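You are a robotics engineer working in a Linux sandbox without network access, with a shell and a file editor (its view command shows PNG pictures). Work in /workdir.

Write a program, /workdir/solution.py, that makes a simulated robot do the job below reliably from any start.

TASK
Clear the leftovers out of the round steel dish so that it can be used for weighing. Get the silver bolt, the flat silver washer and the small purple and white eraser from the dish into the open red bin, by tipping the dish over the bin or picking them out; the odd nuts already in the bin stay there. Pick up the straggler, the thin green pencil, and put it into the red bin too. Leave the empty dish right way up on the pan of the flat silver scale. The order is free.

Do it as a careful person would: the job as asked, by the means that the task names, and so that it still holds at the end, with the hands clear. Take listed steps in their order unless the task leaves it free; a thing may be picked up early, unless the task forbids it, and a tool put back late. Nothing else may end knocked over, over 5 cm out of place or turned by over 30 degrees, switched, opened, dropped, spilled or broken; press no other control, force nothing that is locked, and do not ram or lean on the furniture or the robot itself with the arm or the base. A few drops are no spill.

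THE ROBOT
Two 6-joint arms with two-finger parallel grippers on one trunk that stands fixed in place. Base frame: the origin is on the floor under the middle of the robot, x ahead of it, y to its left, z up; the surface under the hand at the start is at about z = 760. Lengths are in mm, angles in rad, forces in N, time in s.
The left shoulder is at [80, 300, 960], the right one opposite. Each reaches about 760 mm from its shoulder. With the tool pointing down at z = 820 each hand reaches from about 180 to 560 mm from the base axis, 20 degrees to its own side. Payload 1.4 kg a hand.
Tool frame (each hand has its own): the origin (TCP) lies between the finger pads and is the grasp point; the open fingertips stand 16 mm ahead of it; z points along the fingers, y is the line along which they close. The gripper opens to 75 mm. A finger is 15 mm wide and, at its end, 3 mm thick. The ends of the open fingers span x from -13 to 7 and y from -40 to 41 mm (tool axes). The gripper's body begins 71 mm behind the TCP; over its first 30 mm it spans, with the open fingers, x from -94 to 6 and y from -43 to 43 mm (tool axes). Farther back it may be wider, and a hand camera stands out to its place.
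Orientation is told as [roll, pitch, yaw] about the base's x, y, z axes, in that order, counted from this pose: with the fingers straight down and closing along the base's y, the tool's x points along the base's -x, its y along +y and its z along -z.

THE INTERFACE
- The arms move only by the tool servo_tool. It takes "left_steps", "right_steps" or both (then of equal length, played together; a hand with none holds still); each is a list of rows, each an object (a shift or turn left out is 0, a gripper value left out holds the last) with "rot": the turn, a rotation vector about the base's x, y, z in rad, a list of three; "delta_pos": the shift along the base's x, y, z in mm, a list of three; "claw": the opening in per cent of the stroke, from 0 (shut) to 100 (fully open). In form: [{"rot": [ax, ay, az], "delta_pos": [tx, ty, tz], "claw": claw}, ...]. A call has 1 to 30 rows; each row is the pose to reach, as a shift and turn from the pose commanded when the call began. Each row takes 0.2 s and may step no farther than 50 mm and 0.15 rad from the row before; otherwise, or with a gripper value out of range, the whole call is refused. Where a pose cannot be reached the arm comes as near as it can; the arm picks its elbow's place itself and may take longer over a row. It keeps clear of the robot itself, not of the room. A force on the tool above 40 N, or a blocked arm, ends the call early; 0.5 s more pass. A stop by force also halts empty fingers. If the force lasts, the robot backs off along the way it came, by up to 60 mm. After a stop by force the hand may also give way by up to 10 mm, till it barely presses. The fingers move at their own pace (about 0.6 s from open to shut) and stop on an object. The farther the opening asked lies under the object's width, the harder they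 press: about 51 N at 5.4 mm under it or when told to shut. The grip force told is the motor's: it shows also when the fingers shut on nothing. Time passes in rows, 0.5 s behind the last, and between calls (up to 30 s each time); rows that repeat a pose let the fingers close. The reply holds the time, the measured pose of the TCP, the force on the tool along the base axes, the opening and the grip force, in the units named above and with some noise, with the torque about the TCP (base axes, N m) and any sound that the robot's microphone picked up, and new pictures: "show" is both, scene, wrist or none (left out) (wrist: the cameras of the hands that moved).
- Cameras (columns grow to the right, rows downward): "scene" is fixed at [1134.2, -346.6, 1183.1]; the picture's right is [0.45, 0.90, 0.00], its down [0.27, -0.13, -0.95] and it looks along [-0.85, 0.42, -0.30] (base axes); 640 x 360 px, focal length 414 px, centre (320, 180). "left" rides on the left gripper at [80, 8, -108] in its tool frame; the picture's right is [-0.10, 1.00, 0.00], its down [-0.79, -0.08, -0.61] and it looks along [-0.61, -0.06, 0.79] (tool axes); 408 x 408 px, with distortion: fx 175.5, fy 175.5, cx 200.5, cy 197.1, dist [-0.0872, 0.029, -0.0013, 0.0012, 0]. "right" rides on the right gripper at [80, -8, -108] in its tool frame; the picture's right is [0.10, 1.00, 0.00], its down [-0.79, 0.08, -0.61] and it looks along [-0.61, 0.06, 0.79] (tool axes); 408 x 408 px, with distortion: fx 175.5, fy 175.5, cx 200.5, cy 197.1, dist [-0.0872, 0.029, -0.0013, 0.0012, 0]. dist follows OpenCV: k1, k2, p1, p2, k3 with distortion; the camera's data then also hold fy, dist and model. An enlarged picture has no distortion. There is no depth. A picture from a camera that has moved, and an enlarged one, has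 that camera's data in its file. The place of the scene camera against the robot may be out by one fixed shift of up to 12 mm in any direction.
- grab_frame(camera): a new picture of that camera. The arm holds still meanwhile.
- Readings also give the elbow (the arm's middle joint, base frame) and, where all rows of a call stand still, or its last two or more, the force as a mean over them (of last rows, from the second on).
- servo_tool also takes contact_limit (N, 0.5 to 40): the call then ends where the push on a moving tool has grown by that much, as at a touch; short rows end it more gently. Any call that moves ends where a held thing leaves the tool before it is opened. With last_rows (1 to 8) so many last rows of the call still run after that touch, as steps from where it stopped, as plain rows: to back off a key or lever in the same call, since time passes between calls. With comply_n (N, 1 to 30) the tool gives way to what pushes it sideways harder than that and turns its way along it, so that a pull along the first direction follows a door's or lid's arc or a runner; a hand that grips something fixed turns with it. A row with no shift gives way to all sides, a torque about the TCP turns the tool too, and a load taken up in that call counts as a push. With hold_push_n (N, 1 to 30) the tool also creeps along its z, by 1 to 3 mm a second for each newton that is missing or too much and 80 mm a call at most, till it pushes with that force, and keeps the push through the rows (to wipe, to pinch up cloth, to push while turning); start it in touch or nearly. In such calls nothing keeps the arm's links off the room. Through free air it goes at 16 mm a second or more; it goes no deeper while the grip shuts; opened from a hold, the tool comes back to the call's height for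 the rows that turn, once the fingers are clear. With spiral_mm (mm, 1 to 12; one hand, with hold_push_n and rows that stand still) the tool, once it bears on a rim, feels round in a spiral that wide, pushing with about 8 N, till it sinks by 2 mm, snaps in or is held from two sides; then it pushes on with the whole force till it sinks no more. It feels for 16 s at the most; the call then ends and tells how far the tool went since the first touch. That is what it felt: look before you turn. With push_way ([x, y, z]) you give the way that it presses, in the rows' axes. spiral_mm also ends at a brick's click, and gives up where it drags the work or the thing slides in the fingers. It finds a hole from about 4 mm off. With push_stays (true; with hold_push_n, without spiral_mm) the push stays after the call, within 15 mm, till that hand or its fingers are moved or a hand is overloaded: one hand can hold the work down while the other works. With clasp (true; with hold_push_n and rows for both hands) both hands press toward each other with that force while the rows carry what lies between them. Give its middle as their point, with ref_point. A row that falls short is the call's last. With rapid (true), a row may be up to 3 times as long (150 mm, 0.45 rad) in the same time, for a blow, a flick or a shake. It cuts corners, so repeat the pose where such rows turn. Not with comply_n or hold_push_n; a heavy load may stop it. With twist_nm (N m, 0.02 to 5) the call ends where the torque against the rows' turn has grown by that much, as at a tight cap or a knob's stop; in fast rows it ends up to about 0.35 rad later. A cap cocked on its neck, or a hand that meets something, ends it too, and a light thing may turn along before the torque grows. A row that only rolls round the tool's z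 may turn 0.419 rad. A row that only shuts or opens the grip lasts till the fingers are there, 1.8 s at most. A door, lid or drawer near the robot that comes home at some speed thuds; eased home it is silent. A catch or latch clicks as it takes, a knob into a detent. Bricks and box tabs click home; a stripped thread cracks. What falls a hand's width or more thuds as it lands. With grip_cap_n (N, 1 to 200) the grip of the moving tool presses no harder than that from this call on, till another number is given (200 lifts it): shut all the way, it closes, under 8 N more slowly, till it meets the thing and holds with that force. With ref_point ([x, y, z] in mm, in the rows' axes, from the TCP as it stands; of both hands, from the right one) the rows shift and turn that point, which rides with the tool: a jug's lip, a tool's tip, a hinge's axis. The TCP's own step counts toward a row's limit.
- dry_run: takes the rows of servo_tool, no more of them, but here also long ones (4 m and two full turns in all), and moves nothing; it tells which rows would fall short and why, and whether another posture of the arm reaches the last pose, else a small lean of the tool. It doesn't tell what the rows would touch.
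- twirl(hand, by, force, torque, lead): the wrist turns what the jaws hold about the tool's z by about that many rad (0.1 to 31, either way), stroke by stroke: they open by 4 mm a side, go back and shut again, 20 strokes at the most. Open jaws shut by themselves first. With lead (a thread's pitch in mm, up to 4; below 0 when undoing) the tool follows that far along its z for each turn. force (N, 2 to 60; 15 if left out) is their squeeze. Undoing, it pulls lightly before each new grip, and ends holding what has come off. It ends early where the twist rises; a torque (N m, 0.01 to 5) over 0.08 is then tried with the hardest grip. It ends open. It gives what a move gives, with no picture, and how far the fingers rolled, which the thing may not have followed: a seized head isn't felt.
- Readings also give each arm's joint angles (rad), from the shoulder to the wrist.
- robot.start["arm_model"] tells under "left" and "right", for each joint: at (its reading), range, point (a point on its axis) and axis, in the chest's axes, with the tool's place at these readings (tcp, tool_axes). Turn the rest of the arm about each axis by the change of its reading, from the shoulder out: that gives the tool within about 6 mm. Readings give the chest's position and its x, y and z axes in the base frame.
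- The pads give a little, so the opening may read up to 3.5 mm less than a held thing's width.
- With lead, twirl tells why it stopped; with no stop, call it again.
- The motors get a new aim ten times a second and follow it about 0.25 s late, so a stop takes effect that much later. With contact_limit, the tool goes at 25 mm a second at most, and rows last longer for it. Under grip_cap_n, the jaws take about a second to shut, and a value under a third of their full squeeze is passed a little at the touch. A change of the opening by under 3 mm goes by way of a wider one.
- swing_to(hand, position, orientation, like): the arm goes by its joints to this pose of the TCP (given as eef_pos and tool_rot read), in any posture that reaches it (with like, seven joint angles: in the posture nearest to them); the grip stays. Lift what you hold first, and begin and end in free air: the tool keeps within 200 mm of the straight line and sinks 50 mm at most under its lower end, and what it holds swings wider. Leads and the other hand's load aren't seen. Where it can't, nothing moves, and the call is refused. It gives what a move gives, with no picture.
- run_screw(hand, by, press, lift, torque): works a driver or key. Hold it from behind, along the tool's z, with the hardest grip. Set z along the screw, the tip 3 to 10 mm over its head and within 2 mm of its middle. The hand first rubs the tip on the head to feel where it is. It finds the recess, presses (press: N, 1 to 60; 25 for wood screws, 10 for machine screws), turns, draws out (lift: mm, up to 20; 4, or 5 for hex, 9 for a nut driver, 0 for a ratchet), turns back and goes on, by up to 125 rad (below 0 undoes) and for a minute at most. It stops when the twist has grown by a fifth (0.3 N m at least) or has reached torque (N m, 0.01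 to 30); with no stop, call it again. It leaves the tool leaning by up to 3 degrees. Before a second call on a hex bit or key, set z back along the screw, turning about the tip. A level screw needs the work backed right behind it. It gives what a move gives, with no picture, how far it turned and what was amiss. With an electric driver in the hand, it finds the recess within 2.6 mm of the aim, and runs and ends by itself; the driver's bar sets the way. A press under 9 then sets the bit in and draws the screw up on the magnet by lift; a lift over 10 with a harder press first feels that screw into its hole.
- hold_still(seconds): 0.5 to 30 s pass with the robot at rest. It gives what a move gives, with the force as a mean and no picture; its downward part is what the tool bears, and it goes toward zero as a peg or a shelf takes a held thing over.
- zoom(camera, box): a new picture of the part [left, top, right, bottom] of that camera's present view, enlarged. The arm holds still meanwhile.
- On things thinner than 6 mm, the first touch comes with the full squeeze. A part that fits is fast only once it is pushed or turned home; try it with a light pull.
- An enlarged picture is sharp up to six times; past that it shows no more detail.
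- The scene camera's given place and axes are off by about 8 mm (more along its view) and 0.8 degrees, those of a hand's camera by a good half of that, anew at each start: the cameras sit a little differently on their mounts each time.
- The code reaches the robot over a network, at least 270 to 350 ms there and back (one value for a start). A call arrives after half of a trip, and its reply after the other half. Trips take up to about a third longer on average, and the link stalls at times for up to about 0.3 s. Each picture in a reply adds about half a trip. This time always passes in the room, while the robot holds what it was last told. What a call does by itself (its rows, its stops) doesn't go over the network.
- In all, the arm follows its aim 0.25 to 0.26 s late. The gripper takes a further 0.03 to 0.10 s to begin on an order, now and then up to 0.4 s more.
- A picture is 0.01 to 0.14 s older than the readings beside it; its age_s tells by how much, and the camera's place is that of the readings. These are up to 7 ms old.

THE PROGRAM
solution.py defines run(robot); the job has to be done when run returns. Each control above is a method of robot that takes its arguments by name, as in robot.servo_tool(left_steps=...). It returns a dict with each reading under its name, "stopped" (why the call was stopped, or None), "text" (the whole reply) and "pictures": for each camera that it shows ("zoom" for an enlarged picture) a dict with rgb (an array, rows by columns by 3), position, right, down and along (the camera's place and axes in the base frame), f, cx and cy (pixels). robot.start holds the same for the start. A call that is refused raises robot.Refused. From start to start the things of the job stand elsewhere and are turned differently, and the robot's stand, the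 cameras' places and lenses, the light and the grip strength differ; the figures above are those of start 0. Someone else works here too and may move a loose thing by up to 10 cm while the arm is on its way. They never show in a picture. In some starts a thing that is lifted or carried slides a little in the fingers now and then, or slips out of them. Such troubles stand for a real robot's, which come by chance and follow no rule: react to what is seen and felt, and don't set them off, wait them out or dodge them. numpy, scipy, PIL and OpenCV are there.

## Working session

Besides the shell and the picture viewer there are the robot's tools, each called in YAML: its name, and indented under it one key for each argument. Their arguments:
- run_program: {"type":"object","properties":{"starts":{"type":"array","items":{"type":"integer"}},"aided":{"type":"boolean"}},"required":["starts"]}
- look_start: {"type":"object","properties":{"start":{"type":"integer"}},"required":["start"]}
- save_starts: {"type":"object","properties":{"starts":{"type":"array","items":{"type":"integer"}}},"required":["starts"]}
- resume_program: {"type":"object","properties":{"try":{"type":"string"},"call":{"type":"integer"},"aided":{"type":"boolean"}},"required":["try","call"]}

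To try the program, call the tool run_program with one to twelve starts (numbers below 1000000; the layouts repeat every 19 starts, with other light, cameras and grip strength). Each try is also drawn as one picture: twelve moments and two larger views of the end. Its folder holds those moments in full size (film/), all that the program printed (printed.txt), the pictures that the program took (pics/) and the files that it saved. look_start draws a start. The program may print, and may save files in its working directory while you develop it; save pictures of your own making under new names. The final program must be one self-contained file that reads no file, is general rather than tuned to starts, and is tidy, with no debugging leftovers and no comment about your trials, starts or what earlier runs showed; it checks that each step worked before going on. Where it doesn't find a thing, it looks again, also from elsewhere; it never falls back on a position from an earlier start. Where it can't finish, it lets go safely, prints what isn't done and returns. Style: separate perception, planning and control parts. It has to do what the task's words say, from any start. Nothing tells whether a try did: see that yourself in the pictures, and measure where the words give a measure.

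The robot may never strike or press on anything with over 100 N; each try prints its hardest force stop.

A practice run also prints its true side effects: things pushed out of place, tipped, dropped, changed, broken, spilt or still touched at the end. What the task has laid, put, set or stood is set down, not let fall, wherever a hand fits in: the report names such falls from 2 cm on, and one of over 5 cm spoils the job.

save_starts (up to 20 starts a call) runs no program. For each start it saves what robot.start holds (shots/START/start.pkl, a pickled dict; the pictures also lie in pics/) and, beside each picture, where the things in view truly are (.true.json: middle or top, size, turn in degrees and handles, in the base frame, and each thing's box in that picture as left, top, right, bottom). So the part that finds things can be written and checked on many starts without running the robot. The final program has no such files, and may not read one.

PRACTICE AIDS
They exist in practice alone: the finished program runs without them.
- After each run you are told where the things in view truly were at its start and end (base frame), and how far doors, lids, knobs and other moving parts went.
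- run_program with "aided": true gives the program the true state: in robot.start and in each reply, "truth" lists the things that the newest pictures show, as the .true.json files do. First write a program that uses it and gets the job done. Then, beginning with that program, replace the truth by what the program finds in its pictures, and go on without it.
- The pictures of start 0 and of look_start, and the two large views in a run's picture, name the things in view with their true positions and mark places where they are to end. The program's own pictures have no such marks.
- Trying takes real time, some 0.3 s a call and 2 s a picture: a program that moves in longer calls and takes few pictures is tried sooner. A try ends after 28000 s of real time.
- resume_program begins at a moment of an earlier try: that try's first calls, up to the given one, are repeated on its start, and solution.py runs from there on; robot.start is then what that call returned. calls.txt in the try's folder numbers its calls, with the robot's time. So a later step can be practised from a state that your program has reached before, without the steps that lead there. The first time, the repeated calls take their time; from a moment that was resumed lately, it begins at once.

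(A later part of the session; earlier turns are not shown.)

```bash
cd /workdir && cat src/d_view.py src/e_shapes.py
```

```text
# ======================================================================================
# Perception
# ======================================================================================

class Camera:
    """A pinhole camera with lens distortion; frame has x right, y down and z along the view."""

    def __init__(self, frame, focal, centre, size, distortion=None):
        self.frame, self.focal, self.centre, self.size, self.distortion = frame, focal, centre, size, distortion

    @classmethod
    def of(cls, picture):
        axes = Rotation.from_matrix(np.column_stack([picture[k] for k in ("right", "down", "along")])).as_matrix()
        return cls(pose(picture["position"], axes), np.array([picture["f"], picture.get("fy", picture["f"])]),
                   np.array([picture["cx"], picture["cy"]]) - 0.5, np.array(picture["rgb"].shape[1::-1]), picture.get("dist"))

    def at(self, frame):
        return Camera(frame, self.focal, self.centre, self.size, self.distortion)

    @property
    def place(self):
        return self.frame[:3, 3]

    def bend(self, flat):
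        if self.distortion is None:
            return flat
        k1, k2, p1, p2, k3 = self.distortion
        x, y = flat[..., 0], flat[..., 1]
        r2 = np.minimum(x * x + y * y, 6.0)
        gain = 1 + r2 * (k1 + r2 * (k2 + r2 * k3))
        return np.stack([x * gain + 2 * p1 * x * y + p2 * (r2 + 2 * x * x), y * gain + p1 * (r2 + 2 * y * y) + 2 * p2 * x * y], -1)

    def project(self, points):
        """Pixels of points; those behind the camera land far outside the picture."""
        local = (points - self.place) @ self.frame[:3, :3]
        pixels = self.bend(local[..., :2] / np.maximum(local[..., 2:], 1.0)) * self.focal + self.centre
        return np.where(local[..., 2:] > 1.0, np.clip(pixels, -9000, 9000), -9000.0)

    def rays(self, pixels):
        bent = (np.asarray(pixels, float) - self.centre) / self.focal
        flat = bent.copy()
        for _ in range(10):
            flat += bent - self.bend(flat)
        return unit(np.concatenate([flat, np.ones_like(flat[..., :1])], axis=-1) @ self.frame[:3, :3].T)

    def on_level(self, pixels, height):
        """Where the pixels' rays meet a level plane."""
        rays = self.rays(pixels)
        return self.place + rays * ((height - self.place[2]) / np.minimum(rays[..., 2:], -0.02))

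    def sees(self, pixels, border=0):
        return np.all((pixels >= border) & (pixels <= self.size - 1 - border), axis=-1)


def sample(image, pixels):
    """The image's values at pixels of any shape; 0 outside."""
    flat = np.asarray(pixels, np.float32).reshape(-1, 2)
    padded = np.pad(flat, ((0, -len(flat) % 1024), (0, 0))).reshape(-1, 1024, 2)
    values = cv2.remap(image, padded, None, cv2.INTER_LINEAR)
    return values.reshape((-1,) + image.shape[2:])[:len(flat)].reshape(np.shape(pixels)[:-1] + image.shape[2:])


def free_mask(camera, solid_balls):
    """1 at the pixels where none of the balls is in the way, else 0."""
    hidden = np.zeros(camera.size[::-1], np.uint8)
    around = heading(np.arange(10) * np.pi / 5) @ camera.frame[:3, :3].T
    for *centre, radius in solid_balls:
        if (centre - camera.place) @ camera.frame[:3, 2] > radius + 8:
            outline = camera.project(centre + (radius + 3) * around)
            cv2.fillConvexPoly(hidden, cv2.convexHull(outline.astype(np.int32)), 1)
    return 1.0 - cv2.dilate(hidden, np.ones((5, 5), np.uint8)).astype(np.float32)


class View:
    """A picture with its camera, its colours made neutral and the robot's own parts masked out."""

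    def __init__(self, picture, camera, robot_balls, tool=None):
        self.camera, self.tool = camera, tool
        self.pivot = camera.place if tool is None else tool[:3, 3]
        self.tilt_doubt, self.height_doubt = (0.014, 10.0) if tool is None else (0.04, 7.0)
        self.free = free_mask(camera, robot_balls)
        rgb = cv2.GaussianBlur(picture["rgb"].astype(np.float32), (0, 0), 0.7)
        top, low = rgb.max(axis=2), rgb.min(axis=2)
        plain = (top > 70) & (top < 245) & (top - low < 0.25 * top)
        if plain.sum() > 500:
            rgb *= 1 / np.median(rgb[plain] / rgb[plain].mean(axis=1, keepdims=True), axis=0)
        r, g, b = np.moveaxis(rgb, -1, 0)
        self.rgb, self.grey = rgb, np.log(rgb.mean(axis=2) + 30)
        self.red = np.clip(((r - np.maximum(g, b)) / (r + 12) - 0.12) / 0.2, 0, 1) * (g - b < 0.3 * (r - b))
        self.red = self.red.astype(np.float32)
        self.green = (g - np.maximum(r, b)) / (g + 15)
        self.purple = (np.minimum(b - g, 2.5 * (r - g)) / (b + 15) > 0.2) & (b > r)

    def open_at(self, pixels):
        return sample(self.free, pixels) > 0.99

    def edge_map(self, height, low, high, cell):
        """Edge directions on a level plane seen from above, as complex numbers of the doubled angle."""
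        x, y = np.meshgrid(np.arange(low[0], high[0], cell), np.arange(low[1], high[1], cell))
        pixels = self.camera.project(np.stack([x, y, np.full_like(x, height)], axis=-1))
        flat = cv2.GaussianBlur(sample(self.grey, pixels), (0, 0), 0.6)
        slope = (cv2.Sobel(flat, cv2.CV_32F, 1, 0) + 1j * cv2.Sobel(flat, cv2.CV_32F, 0, 1)) / 8
        usable = cv2.erode(self.open_at(pixels).astype(np.uint8), np.ones((5, 5), np.uint8))
        return (slope ** 2 / (np.abs(slope) ** 2 + 0.025 ** 2) * usable).astype(np.complex64)


class Outline:
    """Points on a thing's edges, with the edges' directions, in the thing's frame."""

    def __init__(self, lines, step):
        pieces = [(a + share * (b - a), unit(b - a), number)
                  for number, line in enumerate(lines) for a, b in zip(np.array(line[:-1], float), np.array(line[1:], float))
                  for count in [max(1, round(np.linalg.norm(b - a) / step))] for share in (np.arange(count) + 0.5) / count]
        self.points, self.along, self.line = (np.array(part) for part in zip(*pieces))

    def seen_by(self, camera, frame):
        """The points' pixels and the edges' normals there."""
        pixels = camera.project(apply(frame, self.points))
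        along = unit(camera.project(apply(frame, self.points + self.along)) - pixels)
        return pixels, np.stack([along[..., 1], -along[..., 0]], axis=-1)


def loop(points):
    return np.vstack([points, points[:1]])


def edge_offsets(image, pixels, normals, reach, contrast, falling=False):
    """How far along each normal the best edge lies, and how clear it is (0 to 1)."""
    steps = np.arange(-reach - 1.0, reach + 1.01, 0.5)
    along = normals[:, ::-1] * (1, -1)
    spots = pixels[:, None, None] + steps[:, None, None] * normals[:, None, None] + np.arange(-2, 3)[:, None] * along[:, None, None]
    profile = sample(image, spots).mean(axis=2)
    slope = (profile[:, :-4] - profile[:, 4:]) / 2
    slope = np.maximum(slope, 0) if falling else np.abs(slope)
    steps = steps[2:-2]
    peak = np.pad((slope[:, 1:-1] >= slope[:, :-2]) & (slope[:, 1:-1] >= slope[:, 2:]), ((0, 0), (1, 1)))
    clarity = peak * slope / (slope + contrast)
    best = np.argmax(clarity * np.exp(-0.5 * (steps / reach) ** 2), axis=1)
    return steps[best], clarity[np.arange(len(best)), best]




class Sighting:
    """A thing found in one view.

    frame is its level pose as the arm's readings would place it, tilt the turn by which the
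    camera truly differs from its reading, support how much of the outline in view the picture
    bears out, and seen how much of the outline is in view.
    """

    def __init__(self, frame, support, seen, tilt=(0.0, 0.0, 0.0)):
        self.frame, self.support, self.seen, self.tilt = frame, support, seen, np.array(tilt)

    @property
    def weight(self):
        return self.support * min(1.0, self.seen / 0.7)


class Shape:
    """How one kind of thing shows in a view, and how its pose is fitted to the edges there."""

    contrast, falling = 0.03, False
    CELL = 3.0

    def image(self, view):
        return view.grey

    def chosen(self, view, frame, pixels, normals):
        """Which edge points the thing itself does not hide, and the normals to search along."""
        return np.ones(len(pixels), bool), normals

    def match(self, view, frame, reach):
        """Usable edge points, where the picture shows them, their normals, clarity and share."""
        pixels, normals = self.outline.seen_by(view.camera, frame)
        showing, normals = self.chosen(view, frame, pixels, normals)
        which = np.flatnonzero(showing & view.open_at(pixels + (reach + 1) * normals) & view.open_at(pixels - (reach + 1) * normals))
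        if len(which) < 12:
            return None
        offset, clarity = edge_offsets(self.image(view), pixels[which], normals[which], reach, self.contrast, self.falling)
        return which, pixels[which] + offset[:, None] * normals[which], normals[which], clarity, len(which) / showing.sum()

    def adjust(self, views, place, doubt, reaches):
        """The six numbers for which place(view, numbers) lies best on the views' edges.

        doubt tells how far each may stray from 0. Also gives the support and the share seen.
        """
        numbers, probes = np.zeros(6), np.vstack([np.zeros(6), np.diag(doubt * 1e-3)])
        for reach in reaches:
            matches = [(view, *found) for view in views for found in [self.match(view, place(view, numbers), reach)] if found]
            if not matches:
                return numbers, 0.0, 0.0
            clarity = np.concatenate([match[4] for match in matches])
            for _ in range(3):
                misses = np.hstack([
                    np.sum((view.camera.project(apply(place(view, numbers + probes), self.outline.points[which])) - found) * normals, -1)
                    for view, which, found, normals, _, _ in matches])
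                slopes = (misses[1:] - misses[0]).T * 1e3
                weights = clarity ** 2 / (1 + (misses[0] / max(0.8, reach / 3)) ** 2) * min(1, 40 / len(clarity)) / max(0.6, reach / 5) ** 2
                normal = slopes.T @ (weights[:, None] * slopes) + np.eye(6)
                numbers = numbers - doubt * np.linalg.solve(normal, slopes.T @ (weights * misses[0]) + numbers / doubt)
        support = np.mean(np.minimum(clarity / 0.6, 1) * np.exp(-0.5 * (misses[0] / 1.0) ** 2))
        return numbers, support - 0.004 * np.sum((numbers / doubt) ** 2), np.mean([match[5] for match in matches])

    def fit(self, view, guess, reaches=(6, 6, 4, 3, 2, 2)):
        """The sighting of the thing standing near a guess."""
        def level(numbers):
            return pose(guess[:3, 3] + numbers[..., :3], about(UP, numbers[..., 3]) @ guess[:3, :3])

        def place(view, numbers):
            spin = turn(numbers[..., 4:] @ np.eye(3)[:2])
            return pose(view.pivot - spin @ view.pivot, spin) @ level(numbers)

        doubt = np.array([40, 40, view.height_doubt, 0.3, view.tilt_doubt, view.tilt_doubt])
        numbers, support, seen = self.adjust([view], place, doubt, reaches)
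        likeness = self.likeness(view, place(view, numbers)) if seen else 0.0
        return Sighting(level(numbers), support * likeness, seen, -np.append(numbers[4:], 0))

    def likeness(self, view, frame):
        """From 0 to 1: whether the colours inside the outline suit the thing."""
        return 1.0

    def find(self, view, height, low, high):
        """The best sighting of the thing standing at that height between two corners, or None."""
        fits = [self.fit(view, guess) for guess in self.guesses(view, height, np.asarray(low, float), np.asarray(high, float))]
        return max(fits, key=lambda sighting: sighting.weight, default=None)

    def votes(self, edges, outline, frame):
        """How well the outline, turned and scaled by frame, fits the edge map at each cell."""
        points, along = outline.points @ frame[:2].T / self.CELL, unit(outline.along @ frame[:2].T)
        half = int(np.abs(points).max()) + 4
        kernel = np.zeros((2 * half + 1, 2 * half + 1), np.complex64)
        cells = np.round(points).astype(int) + half
        np.add.at(kernel, (cells[:, 1], cells[:, 0]), -(along[:, 0] + 1j * along[:, 1]) ** 2 / len(points))
        return sum(cv2.filter2D(np.ascontiguousarray(part(edges)), -1, cv2.GaussianBlur(np.ascontiguousarray(part(kernel)), (0, 0), 0.9),
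                                borderType=cv2.BORDER_CONSTANT) for part in (np.real, np.imag))

    def peaks(self, votes, low, count):
        """The x, y and layer of the strongest separate peaks in a stack of vote maps."""
        best = votes.max(axis=0)
        rows, columns = np.nonzero((best == ndimage.maximum_filter(best, 5)) & (best > 0.08))
        order = np.argsort(-best[rows, columns])[:count]
        return [(*(low + self.CELL * np.array([columns[i], rows[i]])), votes[:, rows[i], columns[i]].argmax()) for i in order]


def colourless_share(view, points):
    """The share of the visible points where the picture has hardly any colour and is not black."""
    pixels = view.camera.project(points)
    colours = sample(view.rgb, pixels)[view.open_at(pixels)]
    if len(colours) == 0:
        return 0.0
    return np.mean((np.ptp(colours, axis=1) < 0.25 * colours.max(axis=1)) & (colours.max(axis=1) > 35))


class DishShape(Shape):
    rim = Outline([loop(ring(DISH_RADIUS, DISH_HEIGHT - 1, 144))], 20)
    outline = Outline([loop(ring(DISH_RADIUS, DISH_HEIGHT - 1, 72)), loop(ring(62, 9, 40)),
                       loop(ring(63, 9, 40))], 20)

    def chosen(self, view, frame, pixels, normals):
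        eye, points = apply(inverse(frame), view.camera.place[None])[0], self.outline.points
        to_eye = eye - points
        at_rim = points + to_eye * ((DISH_HEIGHT - points[:, 2:]) / np.maximum(to_eye[:, 2:], 1.0))
        radius = np.hypot(at_rim[:, 0], at_rim[:, 1])
        facing = np.sum(to_eye * (unit(points * (1, 1, 0)) - UP * np.tan(DISH_FLARE)), axis=1) > 0
        line = self.outline.line
        return (line == 0) | ((line == 1) & (radius < DISH_RADIUS - 5)) | ((line == 2) & facing & (radius > DISH_RADIUS + 5)), normals

    def likeness(self, view, frame):
        inside = np.vstack([ring(radius, DISH_HEIGHT, 16) for radius in (30, 50, 65)])
        return np.clip(colourless_share(view, apply(frame, inside)) / 0.65, 0, 1)

    def fit_held(self, view, grip):
        """The grip with which the dish hangs in the fingers, and how well the picture bears it out."""
        def fit_from(held):
            def moved(numbers):
                return pose(numbers[..., :3], turn(numbers[..., 3:])) @ held

            numbers, support, seen = self.adjust([view], lambda _, numbers: view.tool @ moved(numbers),
                                                 np.array([5, 2.5, 5, 0.07, 0.15, 0.07]), (8, 6, 4, 3, 2, 2))
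            return inverse(moved(numbers)), support * min(1.0, seen / 0.6)

        return max((fit_from(pose(axes=turn((0, swing, 0))) @ inverse(grip)) for swing in (0, -0.12, 0.12, -0.26, 0.26, -0.42, 0.42)),
                   key=lambda fit: fit[1])

    def guesses(self, view, height, low, high):
        edges = view.edge_map(height + DISH_HEIGHT, low - 90, high + 90, self.CELL)
        votes = np.array([self.votes(edges, self.rim, np.eye(3) * size) for size in (0.93, 0.965, 1.0, 1.035, 1.07)])
        return [flat_pose(x, y, height, 0) for x, y, _ in self.peaks(votes, low - 90, 7)]


class ScaleShape(Shape):
    EDGE = loop(np.vstack([(SCALE_SIZE / (2, 2, 1) - (19, 19, 1)) * (x, y, 1) + 19 * heading((k + np.linspace(0, 1, 5)) * np.pi / 2)
                           for k, (x, y) in enumerate(((1, 1), (-1, 1), (-1, -1), (1, -1)))]))
    DISPLAY = loop(np.array([(-30, -99, 18), (30, -99, 18), (30, -75, 18), (-30, -75, 18)]))
    BUTTON = loop(ring(9, 20, 10) + (55, -87, 0))
    border = Outline([EDGE], 3)
    outline = Outline([EDGE, DISPLAY, BUTTON], 7)

    def likeness(self, view, frame):
        """The face is plain grey, and the display's digits and the button mark one end only."""
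        def roughness(points):
            pixels = view.camera.project(apply(frame, points))
            return np.std(np.diff(sample(view.grey, pixels))) if view.open_at(pixels).mean() > 0.9 else None

        face = np.column_stack([*grid(np.linspace(-60, 60, 5), np.linspace(-50, 90, 6)), np.full(30, SCALE_SIZE[2])])
        strip = np.linspace((-40, -87, 18), (68, -87, 18), 28)
        front, back = roughness(strip), roughness(strip * (-1, -1, 1))
        marked = 0.8 if front is None else np.clip(0.5 + 0.25 * np.log2(max(front, 1e-3) / max(back or 0.0, 0.015)), 0.4, 1)
        return np.clip(colourless_share(view, apply(frame, face)) / 0.85, 0, 1) ** 2 * marked

    def guesses(self, view, height, low, high):
        edges = view.edge_map(height + SCALE_SIZE[2], low - 140, high + 140, self.CELL)
        layers = list(itertools.product(np.radians(np.arange(0, 180, 4)), (0.95, 1.0, 1.05)))
        votes = np.array([self.votes(edges, self.border, about(UP, yaw) * size) for yaw, size in layers])
        return [flat_pose(x, y, height, layers[layer][0] + flip) for x, y, layer in self.peaks(votes, low - 140, 6) for flip in (0, np.pi)]


class BinShape(Shape):
    contrast, falling = 0.1, True
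    corners = np.array(list(itertools.product((-1, 1), (-1, 1), (0, 1)))) * BIN_SIZE / (2, 2, 1)
    outline = Outline([corners[[0, 1, 3, 7, 5, 4, 6, 2, 0, 4]], corners[[2, 3]], corners[[6, 7]],
                       corners[[0, 4]] + UP * BIN_FRONT], 8)
    FACES = np.array([np.vstack([corners[[0, 4]], corners[[4, 0]] + UP * BIN_FRONT]), corners[[0, 1, 3, 2]],
                      corners[[4, 5, 7, 6]], corners[[2, 3, 7, 6]], corners[[0, 2, 6, 4]]])
    LABEL = np.array([[(-55, -118, 28), (55, -118, 28), (55, -118, 55), (-55, -118, 55)]], float)

    def image(self, view):
        return view.red

    def cover(self, camera, frame, faces, shrink=1):
        """The mask of the pixels that the faces fill, in a picture shrunk by that much."""
        mask = np.zeros(camera.size[::-1] // shrink, np.uint8)
        share = np.arange(4)[:, None] / 4
        rims = (faces[:, :, None] * (1 - share) + np.roll(faces, -1, axis=1)[:, :, None] * share).reshape(len(faces), -1, 3)
        for rim in camera.project(apply(frame, rims)):
            rim = rim[rim[:, 0] > -9000]
            if len(rim) > 2:
                cv2.fillPoly(mask, [np.round((rim + 0.5) / shrink * 4 - 2).astype(np.int32)], 1, shift=2)
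        return mask

    def red_cover(self, camera, frame, shrink):
        mask = self.cover(camera, frame, self.FACES, shrink)
        if apply(inverse(frame), camera.place[None])[0, 1] < -BIN_SIZE[1] / 2:
            mask &= 1 - self.cover(camera, frame, self.LABEL, shrink)
        return mask

    def chosen(self, view, frame, pixels, normals):
        cover = self.cover(view.camera, frame, self.FACES).astype(np.float32)
        ahead, behind = sample(cover, pixels + 3 * normals), sample(cover, pixels - 3 * normals)
        outside = ~view.camera.sees(pixels, 3)
        return (np.abs(ahead - behind) > 0.7) | (outside & (np.arange(len(pixels)) % 2 == 0)), normals * np.sign(behind - ahead)[:, None]

    def red_patch(self, view):
        """The largest red patch and the mask of usable pixels, both at half size."""
        free = cv2.resize(view.free, None, fx=0.5, fy=0.5, interpolation=cv2.INTER_AREA) > 0.99
        red = cv2.resize(view.red, None, fx=0.5, fy=0.5, interpolation=cv2.INTER_AREA) > 0.5
        labels, count = ndimage.label(ndimage.binary_dilation(red, iterations=2))
        sizes = np.bincount(labels[red], minlength=count + 1)
        return red & free & (sizes[labels] >= max(0.15 * sizes.max(), 60)), free

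    def overlap(self, view, frame, red, free):
        cover = (self.red_cover(view.camera, frame, 2) > 0) & free
        return (cover & red).sum() / max((cover | red).sum(), 1)

    def likeness(self, view, frame):
        return np.clip(self.overlap(view, frame, *self.red_patch(view)) / 0.95, 0, 1) ** 3

    def guesses(self, view, height, low, high):
        red, free = self.red_patch(view)
        if red.sum() < 150:
            return []
        middle = view.camera.on_level(2 * np.argwhere(red).mean(axis=0)[::-1], height + 60)
        found = []
        for yaw in np.radians(np.arange(0, 360, 30)):
            state = np.array([middle[0], middle[1], yaw])
            score = self.overlap(view, flat_pose(*state[:2], height, yaw), red, free)
            for size in (32, 16, 8, 4):
                for _ in range(4):
                    trials = state + np.vstack([np.eye(3), -np.eye(3)]) * (size, size, size / 130)
                    scores = [self.overlap(view, flat_pose(x, y, height, angle), red, free) for x, y, angle in trials]
                    if max(scores) <= score:
                        break
                    state, score = trials[np.argmax(scores)], max(scores)
            found.append((score, state))
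        found.sort(key=lambda entry: -entry[0])
        frames = [flat_pose(x, y, height, yaw) for _, (x, y, yaw) in found[:4]]
        return frames + [frames[0] @ flat_pose(0, 0, 0, np.pi)]


class PencilShape:
    """The pencil shows as a thin green line with a wooden point at one end, a ferrule at the other."""

    GREEN_LENGTH, GREEN_OFFSET = 128.0, 5.0

    def find(self, view, height, low, high):
        labels, count = ndimage.label((view.green > 0.085) & (view.free > 0), np.ones((3, 3)))
        sightings = []
        for number in np.flatnonzero(np.bincount(labels.ravel())[1:] >= 20) + 1:
            rows, columns = np.nonzero(labels == number)
            points = view.camera.on_level(np.column_stack([columns, rows]), height + PENCIL_RADIUS)
            middle = points.mean(axis=0)
            if np.all(middle[:2] > np.subtract(low, 60)) and np.all(middle[:2] < np.add(high, 60)):
                along = np.linalg.svd(points - middle, full_matrices=False)[2][0]
                sightings.append(self.trace(view, middle, along, height))
        return max(filter(None, sightings), key=lambda sighting: sighting.weight, default=None)

    def strip(self, view, middle, along, steps):
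        """The greenness across the line at each step along it, and where the line is in view."""
        spine = middle + steps[:, None] * along
        pixels = view.camera.project(spine)
        run = unit(view.camera.project(spine + along) - pixels)
        depth = np.maximum((spine - view.camera.place) @ view.camera.frame[:3, 2], 30)
        across = run[:, ::-1] * (1, -1) * np.maximum(view.camera.focal[0] * PENCIL_RADIUS / depth, 1.5)[:, None]
        spots = pixels[:, None] + np.linspace(-4, 4, 17)[:, None] * across[:, None]
        return spots, sample(view.green, spots), view.open_at(pixels)

    def trace(self, view, middle, along, height):
        steps = np.arange(-180.0, 181.0, 2.0)
        for _ in range(3):
            spots, green, in_view = self.strip(view, middle, along, steps)
            core, flanks = green[:, 6:11].max(axis=1), np.maximum(green[:, :2].mean(axis=1), green[:, -2:].mean(axis=1))
            thin = in_view & (core > 0.07) & (core > flanks + 0.06)
            if thin.sum() < 15:
                return None
            thin &= core > 0.4 * np.median(core[thin])
            runs, _ = ndimage.label(ndimage.binary_closing(thin, np.ones(9)))
            thin &= runs == np.bincount(runs[thin]).argmax()
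            if thin.sum() < 15:
                return None
            weights = np.maximum(green[thin, 3:14] - 0.4 * core[thin, None], 0)
            centres = np.sum(spots[thin, 3:14] * weights[..., None], axis=1) / weights.sum(axis=1)[:, None]
            points = view.camera.on_level(centres, height + PENCIL_RADIUS)
            middle = points.mean(axis=0)
            along = np.linalg.svd(points - middle, full_matrices=False)[2][0]
        first, last = np.sort((points - middle) @ along)[[0, -1]] + (-1, 1)
        beyond = view.camera.project(middle + np.array([first - np.arange(3, 11, 2), last + np.arange(3, 11, 2)])[..., None] * along)
        ends = view.open_at(beyond).all(axis=1)
        colours = sample(view.rgb, beyond).mean(axis=1)
        wooden = (colours[:, 0] - colours[:, 2]) / (colours[:, 0] + 15)
        length = last - first
        if ends.all():
            centre, point_ahead = (first + last) / 2, wooden[1] > wooden[0]
            support = np.exp(-0.5 * ((length - self.GREEN_LENGTH) / 25) ** 2)
        else:
            centre = first + self.GREEN_LENGTH / 2 if ends[0] else last - self.GREEN_LENGTH / 2 if ends[1] else 0.0
            point_ahead = wooden[0] < 0.15 if ends[0] else wooden[1] > 0.15
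            support = np.exp(-0.5 * (max(length - self.GREEN_LENGTH, 0) / 25) ** 2) * min(1.0, length / 70)
        middle = middle + centre * along
        along = along if point_ahead else -along
        x, y, _ = middle - self.GREEN_OFFSET * along
        evenness = np.clip(2 * thin.sum() / (np.ptp(steps[thin]) + 2), 0, 1)
        return Sighting(flat_pose(x, y, height, np.arctan2(along[1], along[0])), support * evenness, (0.3, 0.5, 1.0)[ends.sum()])


SHAPES = {"bin": BinShape(), "dish": DishShape(), "scale": ScaleShape(), "pencil": PencilShape()}


def find_fingertips(picture, expected):
    """The pixels of the two open fingertips near the expected ones, or None if they don't stand out."""
    rows, columns = np.mgrid[-20:41, -30:31] / 2.0
    bright = cv2.resize(np.log(picture["rgb"].max(axis=2).astype(np.float32) + 10), None, fx=2, fy=2, interpolation=cv2.INTER_CUBIC)
    tips = []
    for outward, (column, row) in zip((-1, 1), np.round(2 * expected).astype(int)):
        wedge = (rows > 0) & (outward * columns > -1 - 0.15 * rows) & (outward * columns < 1 + 0.6 * rows)
        window = np.minimum(bright[row - 70:row + 91, column - 80:column + 81], np.float32(np.log(140)))
        scores = cv2.matchTemplate(window, cv2.GaussianBlur(1 - wedge.astype(np.float32), (0, 0), 1.5), cv2.TM_CCOEFF_NORMED)
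        _, best, _, (right, down) = cv2.minMaxLoc(scores)
        if best < 0.85:
            return None
        tips.append((np.array([column + right - 50, row + down - 50]) - 0.5) / 2)
    return np.array(tips)


def mount_error(picture, tool):
    """How far a hand camera truly sits from its given place (tool axes), told by the open fingertips."""
    camera = Camera.of(picture)
    camera = camera.at(inverse(tool) @ camera.frame)
    tips = np.array([(8.0, side * (STROKE / 2 + 1.5), FINGERTIP - 2) for side in (-1, 1)])
    pixels = find_fingertips(picture, camera.project(tips))
    if pixels is None:
        return None
    across = np.array([np.eye(3) - np.outer(ray, ray) for ray in camera.rays(pixels)])
    error = np.linalg.solve(across.sum(axis=0), np.einsum("nij,nj->i", across, tips - camera.place))
    return error if np.linalg.norm(error) < 25 else None
```

```bash
cd /workdir && cat src/f_eyes.py src/p_plan.py
```

```text
class Eyes:
    """Turns the robot's pictures into views, and learns how the hand cameras sit on their mounts."""

    def __init__(self, link, hands):
        self.link, self.hands = link, hands
        self.mount_errors = {side: [] for side in HANDS}
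        self.given = {}
        for side, hand in hands.items():
            picture = link.reading["pictures"][side]
            camera = Camera.of(picture)
            self.given[side] = camera.at(inverse(hand.tool) @ camera.frame)
            self.learn_mount(hand, picture)

    def learn_mount(self, hand, picture):
        error = mount_error(picture, hand.tool) if hand.width > STROKE - 1 else None
        if error is not None:
            self.mount_errors[hand.side].append(error)

    def mount_shift(self, side):
        return np.median(self.mount_errors[side] or [np.zeros(3)], axis=0)

    def hand_camera(self, side):
        """A hand's camera in its tool frame."""
        return self.given[side].at(shifted(self.given[side].frame, self.mount_shift(side)))

    def view_of(self, name, picture, with_load=True):
        hand, camera = self.hands.get(name), Camera.of(picture)
        solids = [other.balls() for other in self.hands.values() if other is not hand]
        if hand is None:
            return View(picture, camera, np.vstack(solids))
        solids.append(moved_balls(hand.tool, hand.balls_in_view(with_load)))
        camera = camera.at(shifted(camera.frame, hand.tool[:3, :3] @ self.mount_shift(name)))
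        return View(picture, camera, np.vstack(solids), hand.tool)

    def view(self, name, with_load=True):
        """A new view from the camera of that name."""
        picture = self.link.call("grab_frame", camera=name)["pictures"][name]
        if name in self.hands:
            self.learn_mount(self.hands[name], picture)
        return self.view_of(name, picture, with_load)


# ======================================================================================
# Planning
# ======================================================================================

class Obstacles:
    """The known solids of the room, and how far balls stay from them."""

    FAR = 60.0

    def __init__(self, things, other_arm=None):
        self.boxes = [(np.eye(4), (-45, -385, 850), (135, 385, 925)), (np.eye(4), (-60, -60, 0), (60, 60, 1600))]
        self.dish = things.get("dish")
        self.other_arm = other_arm
        if things.get("bin") is not None:
            x, y, z = BIN_SIZE / (2, 2, 1)
            self.boxes += [(things["bin"], low, high) for low, high in (
                ((-x, -y, 0), (BIN_WALL - x, y, z)), ((x - BIN_WALL, -y, 0), (x, y, z)),
                ((-x, y - BIN_WALL, 0), (x, y, z)), ((-x, y - 14, z - 28), (x, y, z)),
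                ((-x, -y, 0), (x, BIN_WALL - y, BIN_FRONT)))]
        if things.get("scale") is not None:
            x, y, z = SCALE_SIZE / (2, 2, 1)
            self.boxes.append((things["scale"], (-x, -y, 0), (x, y, z)))

    def distance(self, centres, radii):
        """The least gap for each set of balls; centres is sets x balls x 3."""
        out = np.full(centres.shape[:-1], self.FAR)
        radii = np.broadcast_to(radii, out.shape)
        for frame, low, high in self.boxes:
            near = centres[..., 2] - radii < frame[2, 3] + high[2] + self.FAR
            local = (centres[near] - frame[:3, 3]) @ frame[:3, :3]
            beyond = np.maximum(np.subtract(low, local), local - high)
            away = np.linalg.norm(np.maximum(beyond, 0), axis=-1) + np.minimum(beyond.max(axis=-1), 0)
            out[near] = np.minimum(out[near], away - radii[near])
        if self.dish is not None:
            local = (centres - self.dish[:3, 3]) @ self.dish[:3, :3]
            wall = DISH_RADIUS - np.clip(DISH_HEIGHT - local[..., 2], 0, 30) * np.tan(DISH_FLARE)
            beyond = np.stack([np.hypot(local[..., 0], local[..., 1]) - wall, local[..., 2] - DISH_HEIGHT], axis=-1)
            away = np.linalg.norm(np.maximum(beyond, 0), axis=-1) + np.minimum(beyond.max(axis=-1), 0)
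            out = np.minimum(out, away - radii)
        if self.other_arm is not None:
            for *centre, radius in self.other_arm:
                out = np.minimum(out, np.linalg.norm(centres - centre, axis=-1) - radius - radii)
        return out.min(axis=-1)


class Planner:
    """Finds grasps, pours, places and ways for one arm among given obstacles."""

    LEAST_SLACK, CLUTTER = 0.08, 30.0
    DISH_OPENING, PENCIL_OPENING = 26.0, 28.0
    RIM_HOLD = np.array([69.0, 0.0, 38.0])
    POUR_TILTS = np.radians([30, 55, 75, 95, 110, 122])
    LIP_HEIGHTS = np.arange(70.0, 231.0, 16.0)

    def __init__(self, arm, things, other_arm=None):
        self.arm, self.things, self.other_arm = arm, things, other_arm

    def obstacles(self, *without):
        return Obstacles({name: frame for name, frame in self.things.items() if name not in without}, self.other_arm)

    def room(self, tools, obstacles, opening, load=None, floor=None):
        """The slack of the joints and the gap to the obstacles for each tool pose.

        load is balls in the tool frame, one set for all poses or one for each. With floor, the
        fingers and the load have to stay over that height too. The gap is -99 out of reach.
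        """
        shape = tools.shape[:-2]
        tools = tools.reshape(-1, 4, 4)
        q = self.arm.inverse(tools)
        slack, gaps = self.arm.slack(q), np.full(len(tools), -99.0)
        reachable = np.flatnonzero(slack > 0)
        fingers = finger_balls(opening)
        if load is not None and load.ndim > 2:
            load = np.broadcast_to(load, shape + load.shape[-2:]).reshape(len(tools), -1, 4)
        for start in range(0, len(reachable), 1000):
            some = reachable[start:start + 1000]
            groups = [(*self.arm.link_balls(q[some]), TABLE), (apply(tools[some], BODY_BALLS[:, :3]), BODY_BALLS[:, 3], TABLE),
                      (apply(tools[some], fingers[:, :3]), fingers[:, 3], floor)]
            if load is not None:
                held = load[some] if load.ndim > 2 else load
                groups.append((apply(tools[some], held[..., :3]), held[..., 3], floor))
            least = np.full(len(some), np.inf)
            for centres, radii, lowest in groups:
                least = np.minimum(least, obstacles.distance(centres, radii))
                if lowest is not None:
                    least = np.minimum(least, (centres[..., 2] - radii).min(axis=-1) - lowest)
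            gaps[some] = least
        return slack.reshape(shape), gaps.reshape(shape)

    def merit(self, slack, gaps, enough_gap, least_gap):
        """0 for ample room, lower for less, and minus infinity for too little."""
        value = -3.0 * np.maximum(0.3 - slack, 0) - 1.5 * np.maximum(1 - gaps / enough_gap, 0)
        return np.where((slack >= self.LEAST_SLACK) & (gaps >= least_gap), value, -np.inf)

    # ---- ways through free air ----

    def joint_way(self, points):
        """Tool poses along straight lines in joint space through the given angles."""
        q = [points[0][None]]
        for a, b in zip(points[:-1], points[1:]):
            fine = self.arm.forward(np.linspace(a, b, 9))
            travel = np.linalg.norm(np.diff(fine[:, :3, 3], axis=0), axis=1).max() * 8
            spin = np.linalg.norm(turn_vector(fine[1:, :3, :3] @ np.swapaxes(fine[:-1, :3, :3], 1, 2)), axis=1).max() * 8
            q.append(np.linspace(a, b, int(max(travel / 30, spin / 0.11)) + 2)[1:])
        return self.arm.forward(np.vstack(q))

    def way(self, start, goal, opening, load=None, without=(), upright=None, margin=25.0):
        """Tool poses from start to goal that keep clear; upright is a tool-frame axis to keep up."""
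        obstacles = self.obstacles(*without)
        first, last = self.arm.inverse(start), self.arm.inverse(goal)
        ends = np.array([start, goal])
        end_slack, end_gaps = self.room(ends, obstacles, opening, load, TABLE + self.CLUTTER)
        random = np.random.default_rng(0)
        best, best_lack = None, np.inf
        for attempt in range(120):
            vias = []
            if attempt:
                lift, spread = 0.06 * (1 + (attempt - 1) % 8), 0.02 * ((attempt - 1) // 8)
                for share in (0.08, 0.92):
                    via = first + share * (last - first) + lift * np.array([0, -0.8, -0.5, 0.9, 0, 0])
                    via += spread * random.normal(size=6)
                    via[2] = max(via[2], 0.45)
                    vias.append(np.clip(via, self.arm.limits[:, 0] + 0.12, self.arm.limits[:, 1] - 0.12))
            tools = self.joint_way([first, *vias, last])
            slack, gaps = self.room(tools, obstacles, opening, load, TABLE + self.CLUTTER)
            from_ends = np.linalg.norm(tools[:, None, :3, 3] - ends[:, :3, 3], axis=-1)
            wanted = np.minimum(margin, (end_gaps - 2 + 0.25 * from_ends).min(axis=1))
            lack = max(0.0, (wanted - gaps).max()) + 500 * max(0.0, min(end_slack.min(), 0.05) - slack.min() - 0.01)
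            if upright is not None:
                lean = np.arccos(np.clip((tools[:, :3, :3] @ upright)[:, 2], -1, 1))
                lack += 100 * max(0.0, lean.max() - max(np.radians(40), lean[0], lean[-1]) - 0.02)
            if lack < best_lack:
                best, best_lack = tools[1:], lack
            if lack == 0:
                break
        return best if best_lack < margin - 8 else None

    def parking(self):
        """A pose with the arm folded and swung out to its own side."""
        side = np.sign(self.arm.base[1])
        return pose(self.arm.base * (1, 1, 0) + (150, side * 200, TABLE + 230), about(UP, side * np.pi / 4) @ TOOL_DOWN)

    def look(self, points, distance, camera, hiding, near, load=None, without=(), earlier=()):
        """(merit, tool pose) for the best view of the points, close to a given pose in the joints.

        camera and the balls that hide a part of its picture are in the tool frame. Views like
        those from the earlier camera places are avoided.
        """
        tilt, toward, roll, far = grid(np.radians([0, 14, 28, 42, 56]), np.radians(np.arange(0, 360, 30)),
                                       np.radians(np.arange(0, 360, 20)), (1.0, 1.25))
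        slant, centre = turn(np.cross(heading(toward), UP) * tilt[:, None]), points.mean(axis=0)
        axes = slant @ about(UP, roll) @ TOOL_DOWN @ turn((0, 0.2, 0))
        eyes = centre + slant[:, :, 2] * distance * far[:, None]
        tools = pose(eyes - axes @ camera.place, axes)
        merit = self.merit(*self.room(tools, self.obstacles(*without), STROKE, load, TABLE + self.CLUTTER), 45, 30)
        visible = sample(free_mask(camera, hiding), camera.project(apply(inverse(tools), points))).mean(axis=1)
        sight = centre + 30 * UP + unit(eyes - centre)[:, None] * np.arange(60.0, 240, 20)[:, None]
        blocked = np.clip(1 - self.obstacles("dish", "scale").distance(sight, 0.0) / 50, 0, 1) * (centre[2] < TABLE + 50)
        travel = np.abs(self.arm.inverse(tools) - self.arm.inverse(near)) @ (1.0, 0.6, 0.6, 0.5, 0.6, 0.4)
        merit += 4 * (visible - 1) - 0.8 * tilt - 0.8 * (far - 1) - blocked - 0.25 * travel
        for eye in earlier:
            merit -= 2 * np.clip(1 - np.linalg.norm(eyes - eye, axis=1) / 130, 0, 1)
        return merit.max(), tools[np.argmax(merit)]

    # ---- the dish ----

    def rim_grip(self, outward, lean):
        """The tool pose in the frame of a dish that is pinched at its rim on that frame's x."""
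        normal = np.array([np.cos(DISH_FLARE), 0, -np.sin(DISH_FLARE)])
        down = np.array([-np.sin(DISH_FLARE), 0, -np.cos(DISH_FLARE)])
        y = outward * normal
        axes = np.column_stack([np.cross(y, down), y, down]) @ turn((0, -lean, 0))
        return pose(self.RIM_HOLD + down * FINGERTIP - axes[:, 2] * FINGERTIP, axes)

    def dish_grasps(self, dish, contents=()):
        """(merit, tool pose, grip) for the ways to pinch the rim of a standing dish."""
        around, outward, lean = grid(np.radians(np.arange(0, 360, 15)), (-1, 1), np.radians([20, 35, 48]))
        grips = np.array([self.rim_grip(*choice) for choice in zip(outward, lean)])
        tools = pose(dish[:3, 3], about(UP, around)) @ grips
        obstacles = self.obstacles("dish")
        stages = np.stack([tools, hover_over(tools, 55), shifted(tools, UP * 70)])
        slack, gaps = self.room(stages, obstacles, self.DISH_OPENING)
        merit = self.merit(slack.min(axis=0), gaps.min(axis=0), 25, 7) - 0.3 * np.abs(lean - np.radians(20))
        for point in contents:
            apart = np.linalg.norm(tools[:, :2, 3] - point[:2], axis=1)
            merit -= 0.5 * np.clip((45 - apart) / 20, 0, 1)
        return [(merit[i], tools[i], grips[i]) for i in np.argsort(-merit) if np.isfinite(merit[i])]

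    def dish_place(self, grip, spot, *without):
        """(merit, tool pose) for standing the held dish at spot, turned as suits the arm best."""
        tools = pose(spot, about(UP, np.radians(np.arange(0, 360, 7.5)))) @ grip
        stages = np.stack([tools, shifted(tools, UP * 45), hover_over(tools, 45)])
        slack, gaps = self.room(stages, self.obstacles("dish", *without), self.DISH_OPENING)
        merit = self.merit(slack.min(axis=0), gaps.min(axis=0), 25, 8)
        best = np.argmax(merit)
        return merit[best], tools[best]

    def pour(self, grip):
        """(merit, tool poses) for tipping the held dish with its lowest lip over the bin's middle."""
        options = [self.pour_over_lip(grip, lip_at) for lip_at in np.radians(np.arange(70, 291, 20))]
        return max(options, key=lambda option: option[0])

    def pour_over_lip(self, grip, lip_at):
        """The best pour over one point of the rim; at each tilt the dish may swivel, rise or sink."""
        bin_frame, obstacles = self.things["bin"], self.obstacles("dish")
        toward, height = grid(np.radians(np.arange(0, 360, 12)), self.LIP_HEIGHTS)
        aim = apply(bin_frame, (0, 12, 0) - heading(toward) * (14, 25, 0) + UP * height[:, None])
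        tilted = about(UP, toward + yaw_of(bin_frame)) @ about((0, 1, 0), self.POUR_TILTS)[:, None] @ about(UP, -lip_at)
        tools = pose(aim - tilted @ (DISH_RADIUS * heading(lip_at) + UP * DISH_HEIGHT), tilted) @ grip
        q = self.arm.inverse(tools)
        if not (self.arm.slack(q) >= self.LEAST_SLACK).any(axis=1).all():
            return -np.inf, None
        load = moved_balls(inverse(grip), THING_BALLS["dish"])
        spilling = (self.POUR_TILTS > np.radians(70))[:, None]
        merit = (self.merit(*self.room(tools, obstacles, 3.0, load), 28, 18)
                 + spilling * 0.1 * np.sin(toward) - np.where(spilling, 0.012, 0.002) * (height - self.LIP_HEIGHTS[0]))
        total, choices = merit[0], []
        for stage in range(1, len(merit)):
            step = np.abs(q[stage][:, None] - q[stage - 1][None]).max(axis=-1)
            swivel = np.abs(wrap(toward[:, None] - toward[None]))
            reach = total[None] - 4 * np.maximum(step - 0.45, 0) - 0.6 * swivel ** 2 - 0.003 * np.abs(height[:, None] - height[None])
            reach[step > 0.9] = -np.inf
            choices.append(reach.argmax(axis=1))
            total = reach.max(axis=1) + merit[stage]
        if not np.isfinite(total.max()):
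            return -np.inf, None
        picks = [total.argmax()]
        for choice in choices[::-1]:
            picks.insert(0, choice[picks[0]])
        keys = tools[np.arange(len(picks)), picks]
        path = np.vstack([keys[:1]] + [blend(a, b, 15, 0.07) for a, b in zip(keys[:-1], keys[1:])])
        slack, gaps = self.room(path, obstacles, 3.0, load)
        if slack.min() < 0.05 or gaps.min() < 13:
            return -np.inf, None
        return total.max() / 4 - 0.2 * abs(np.sin(lip_at)), path

    # ---- the pencil ----

    def pencil_grasps(self, pencil):
        """(merit, tool pose, grip) for the ways to pinch a pencil that lies on a level surface."""
        along, flip, lean, side = grid((-30, -15, 0, 15, 30), (0, np.pi), np.radians([-20, -10, 0, 10, 20, 30, 40]),
                                       np.radians([-12, 0, 12]))
        axes = about(UP, flip) @ about((1, 0, 0), side) @ about((0, 1, 0), -lean) @ TOOL_DOWN
        grips = pose(along[:, None] * (1.0, 0, 0) - axes[:, :, 2] * FINGERTIP + UP * 1.0, axes)
        tools = pencil @ grips
        stages = np.stack([tools, hover_over(tools, 55), shifted(tools, UP * 70)])
        slack, gaps = self.room(stages, self.obstacles(), self.PENCIL_OPENING)
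        merit = (self.merit(slack.min(axis=0), gaps.min(axis=0), 16, 4) - 0.004 * np.abs(along)
                 - 0.3 * np.abs(lean - 0.1) - 2.0 * np.abs(side))
        return [(merit[i], tools[i], grips[i]) for i in np.argsort(-merit) if np.isfinite(merit[i])]

    def pencil_into_bin(self, grip):
        """(merit, tool pose low in the bin, tool pose over the bin) for the held pencil."""
        x, y, end, skew, dip, roll = grid((-16, 0, 16), (-10, 0, 8), (-np.pi / 2, np.pi / 2), np.radians([-12, 0, 12]),
                                          np.radians([-12, 0, 12]), np.radians([-24, -12, 0, 12, 24]))
        axes = about(UP, end + skew) @ about((0, 1, 0), dip) @ about((1, 0, 0), roll)
        height = 6 + np.abs(np.sin(dip)) * PENCIL_LENGTH / 2
        tools = self.things["bin"] @ pose(np.column_stack([x, y, height]), axes) @ grip
        load, obstacles = moved_balls(inverse(grip), THING_BALLS["pencil"]), self.obstacles()
        slack, gaps = self.room(tools, obstacles, 22.0, load)
        merit = self.merit(slack, gaps, 20, 5) - 2.0 * np.abs(dip) - 0.3 * np.abs(roll)
        best = (-np.inf, None, None)
        for i in np.argsort(-merit)[:12]:
            if merit[i] <= best[0]:
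                break
            inward = unit((self.arm.base - tools[i, :3, 3]) * (1, 1, 0))
            for tilt in (0.0, 0.12, 0.24, 0.36):
                over = shifted(tools[i], UP * (BIN_SIZE[2] + 22))
                over[:3, :3] = turn(np.cross(UP, inward) * tilt) @ over[:3, :3]
                slack, gaps = self.room(blend(over, tools[i], 15), obstacles, 22.0, load)
                value = merit[i] + 0.5 * self.merit(slack.min(), gaps.min(), 20, 4) - 0.2 * tilt
                if value > best[0]:
                    best = (value, tools[i], over)
        return best


def hover_over(tool, distance):
    """The tool pose drawn back by that far, halfway between straight up and along the fingers."""
    return shifted(tool, distance * unit(UP - tool[..., :3, 2]))
```

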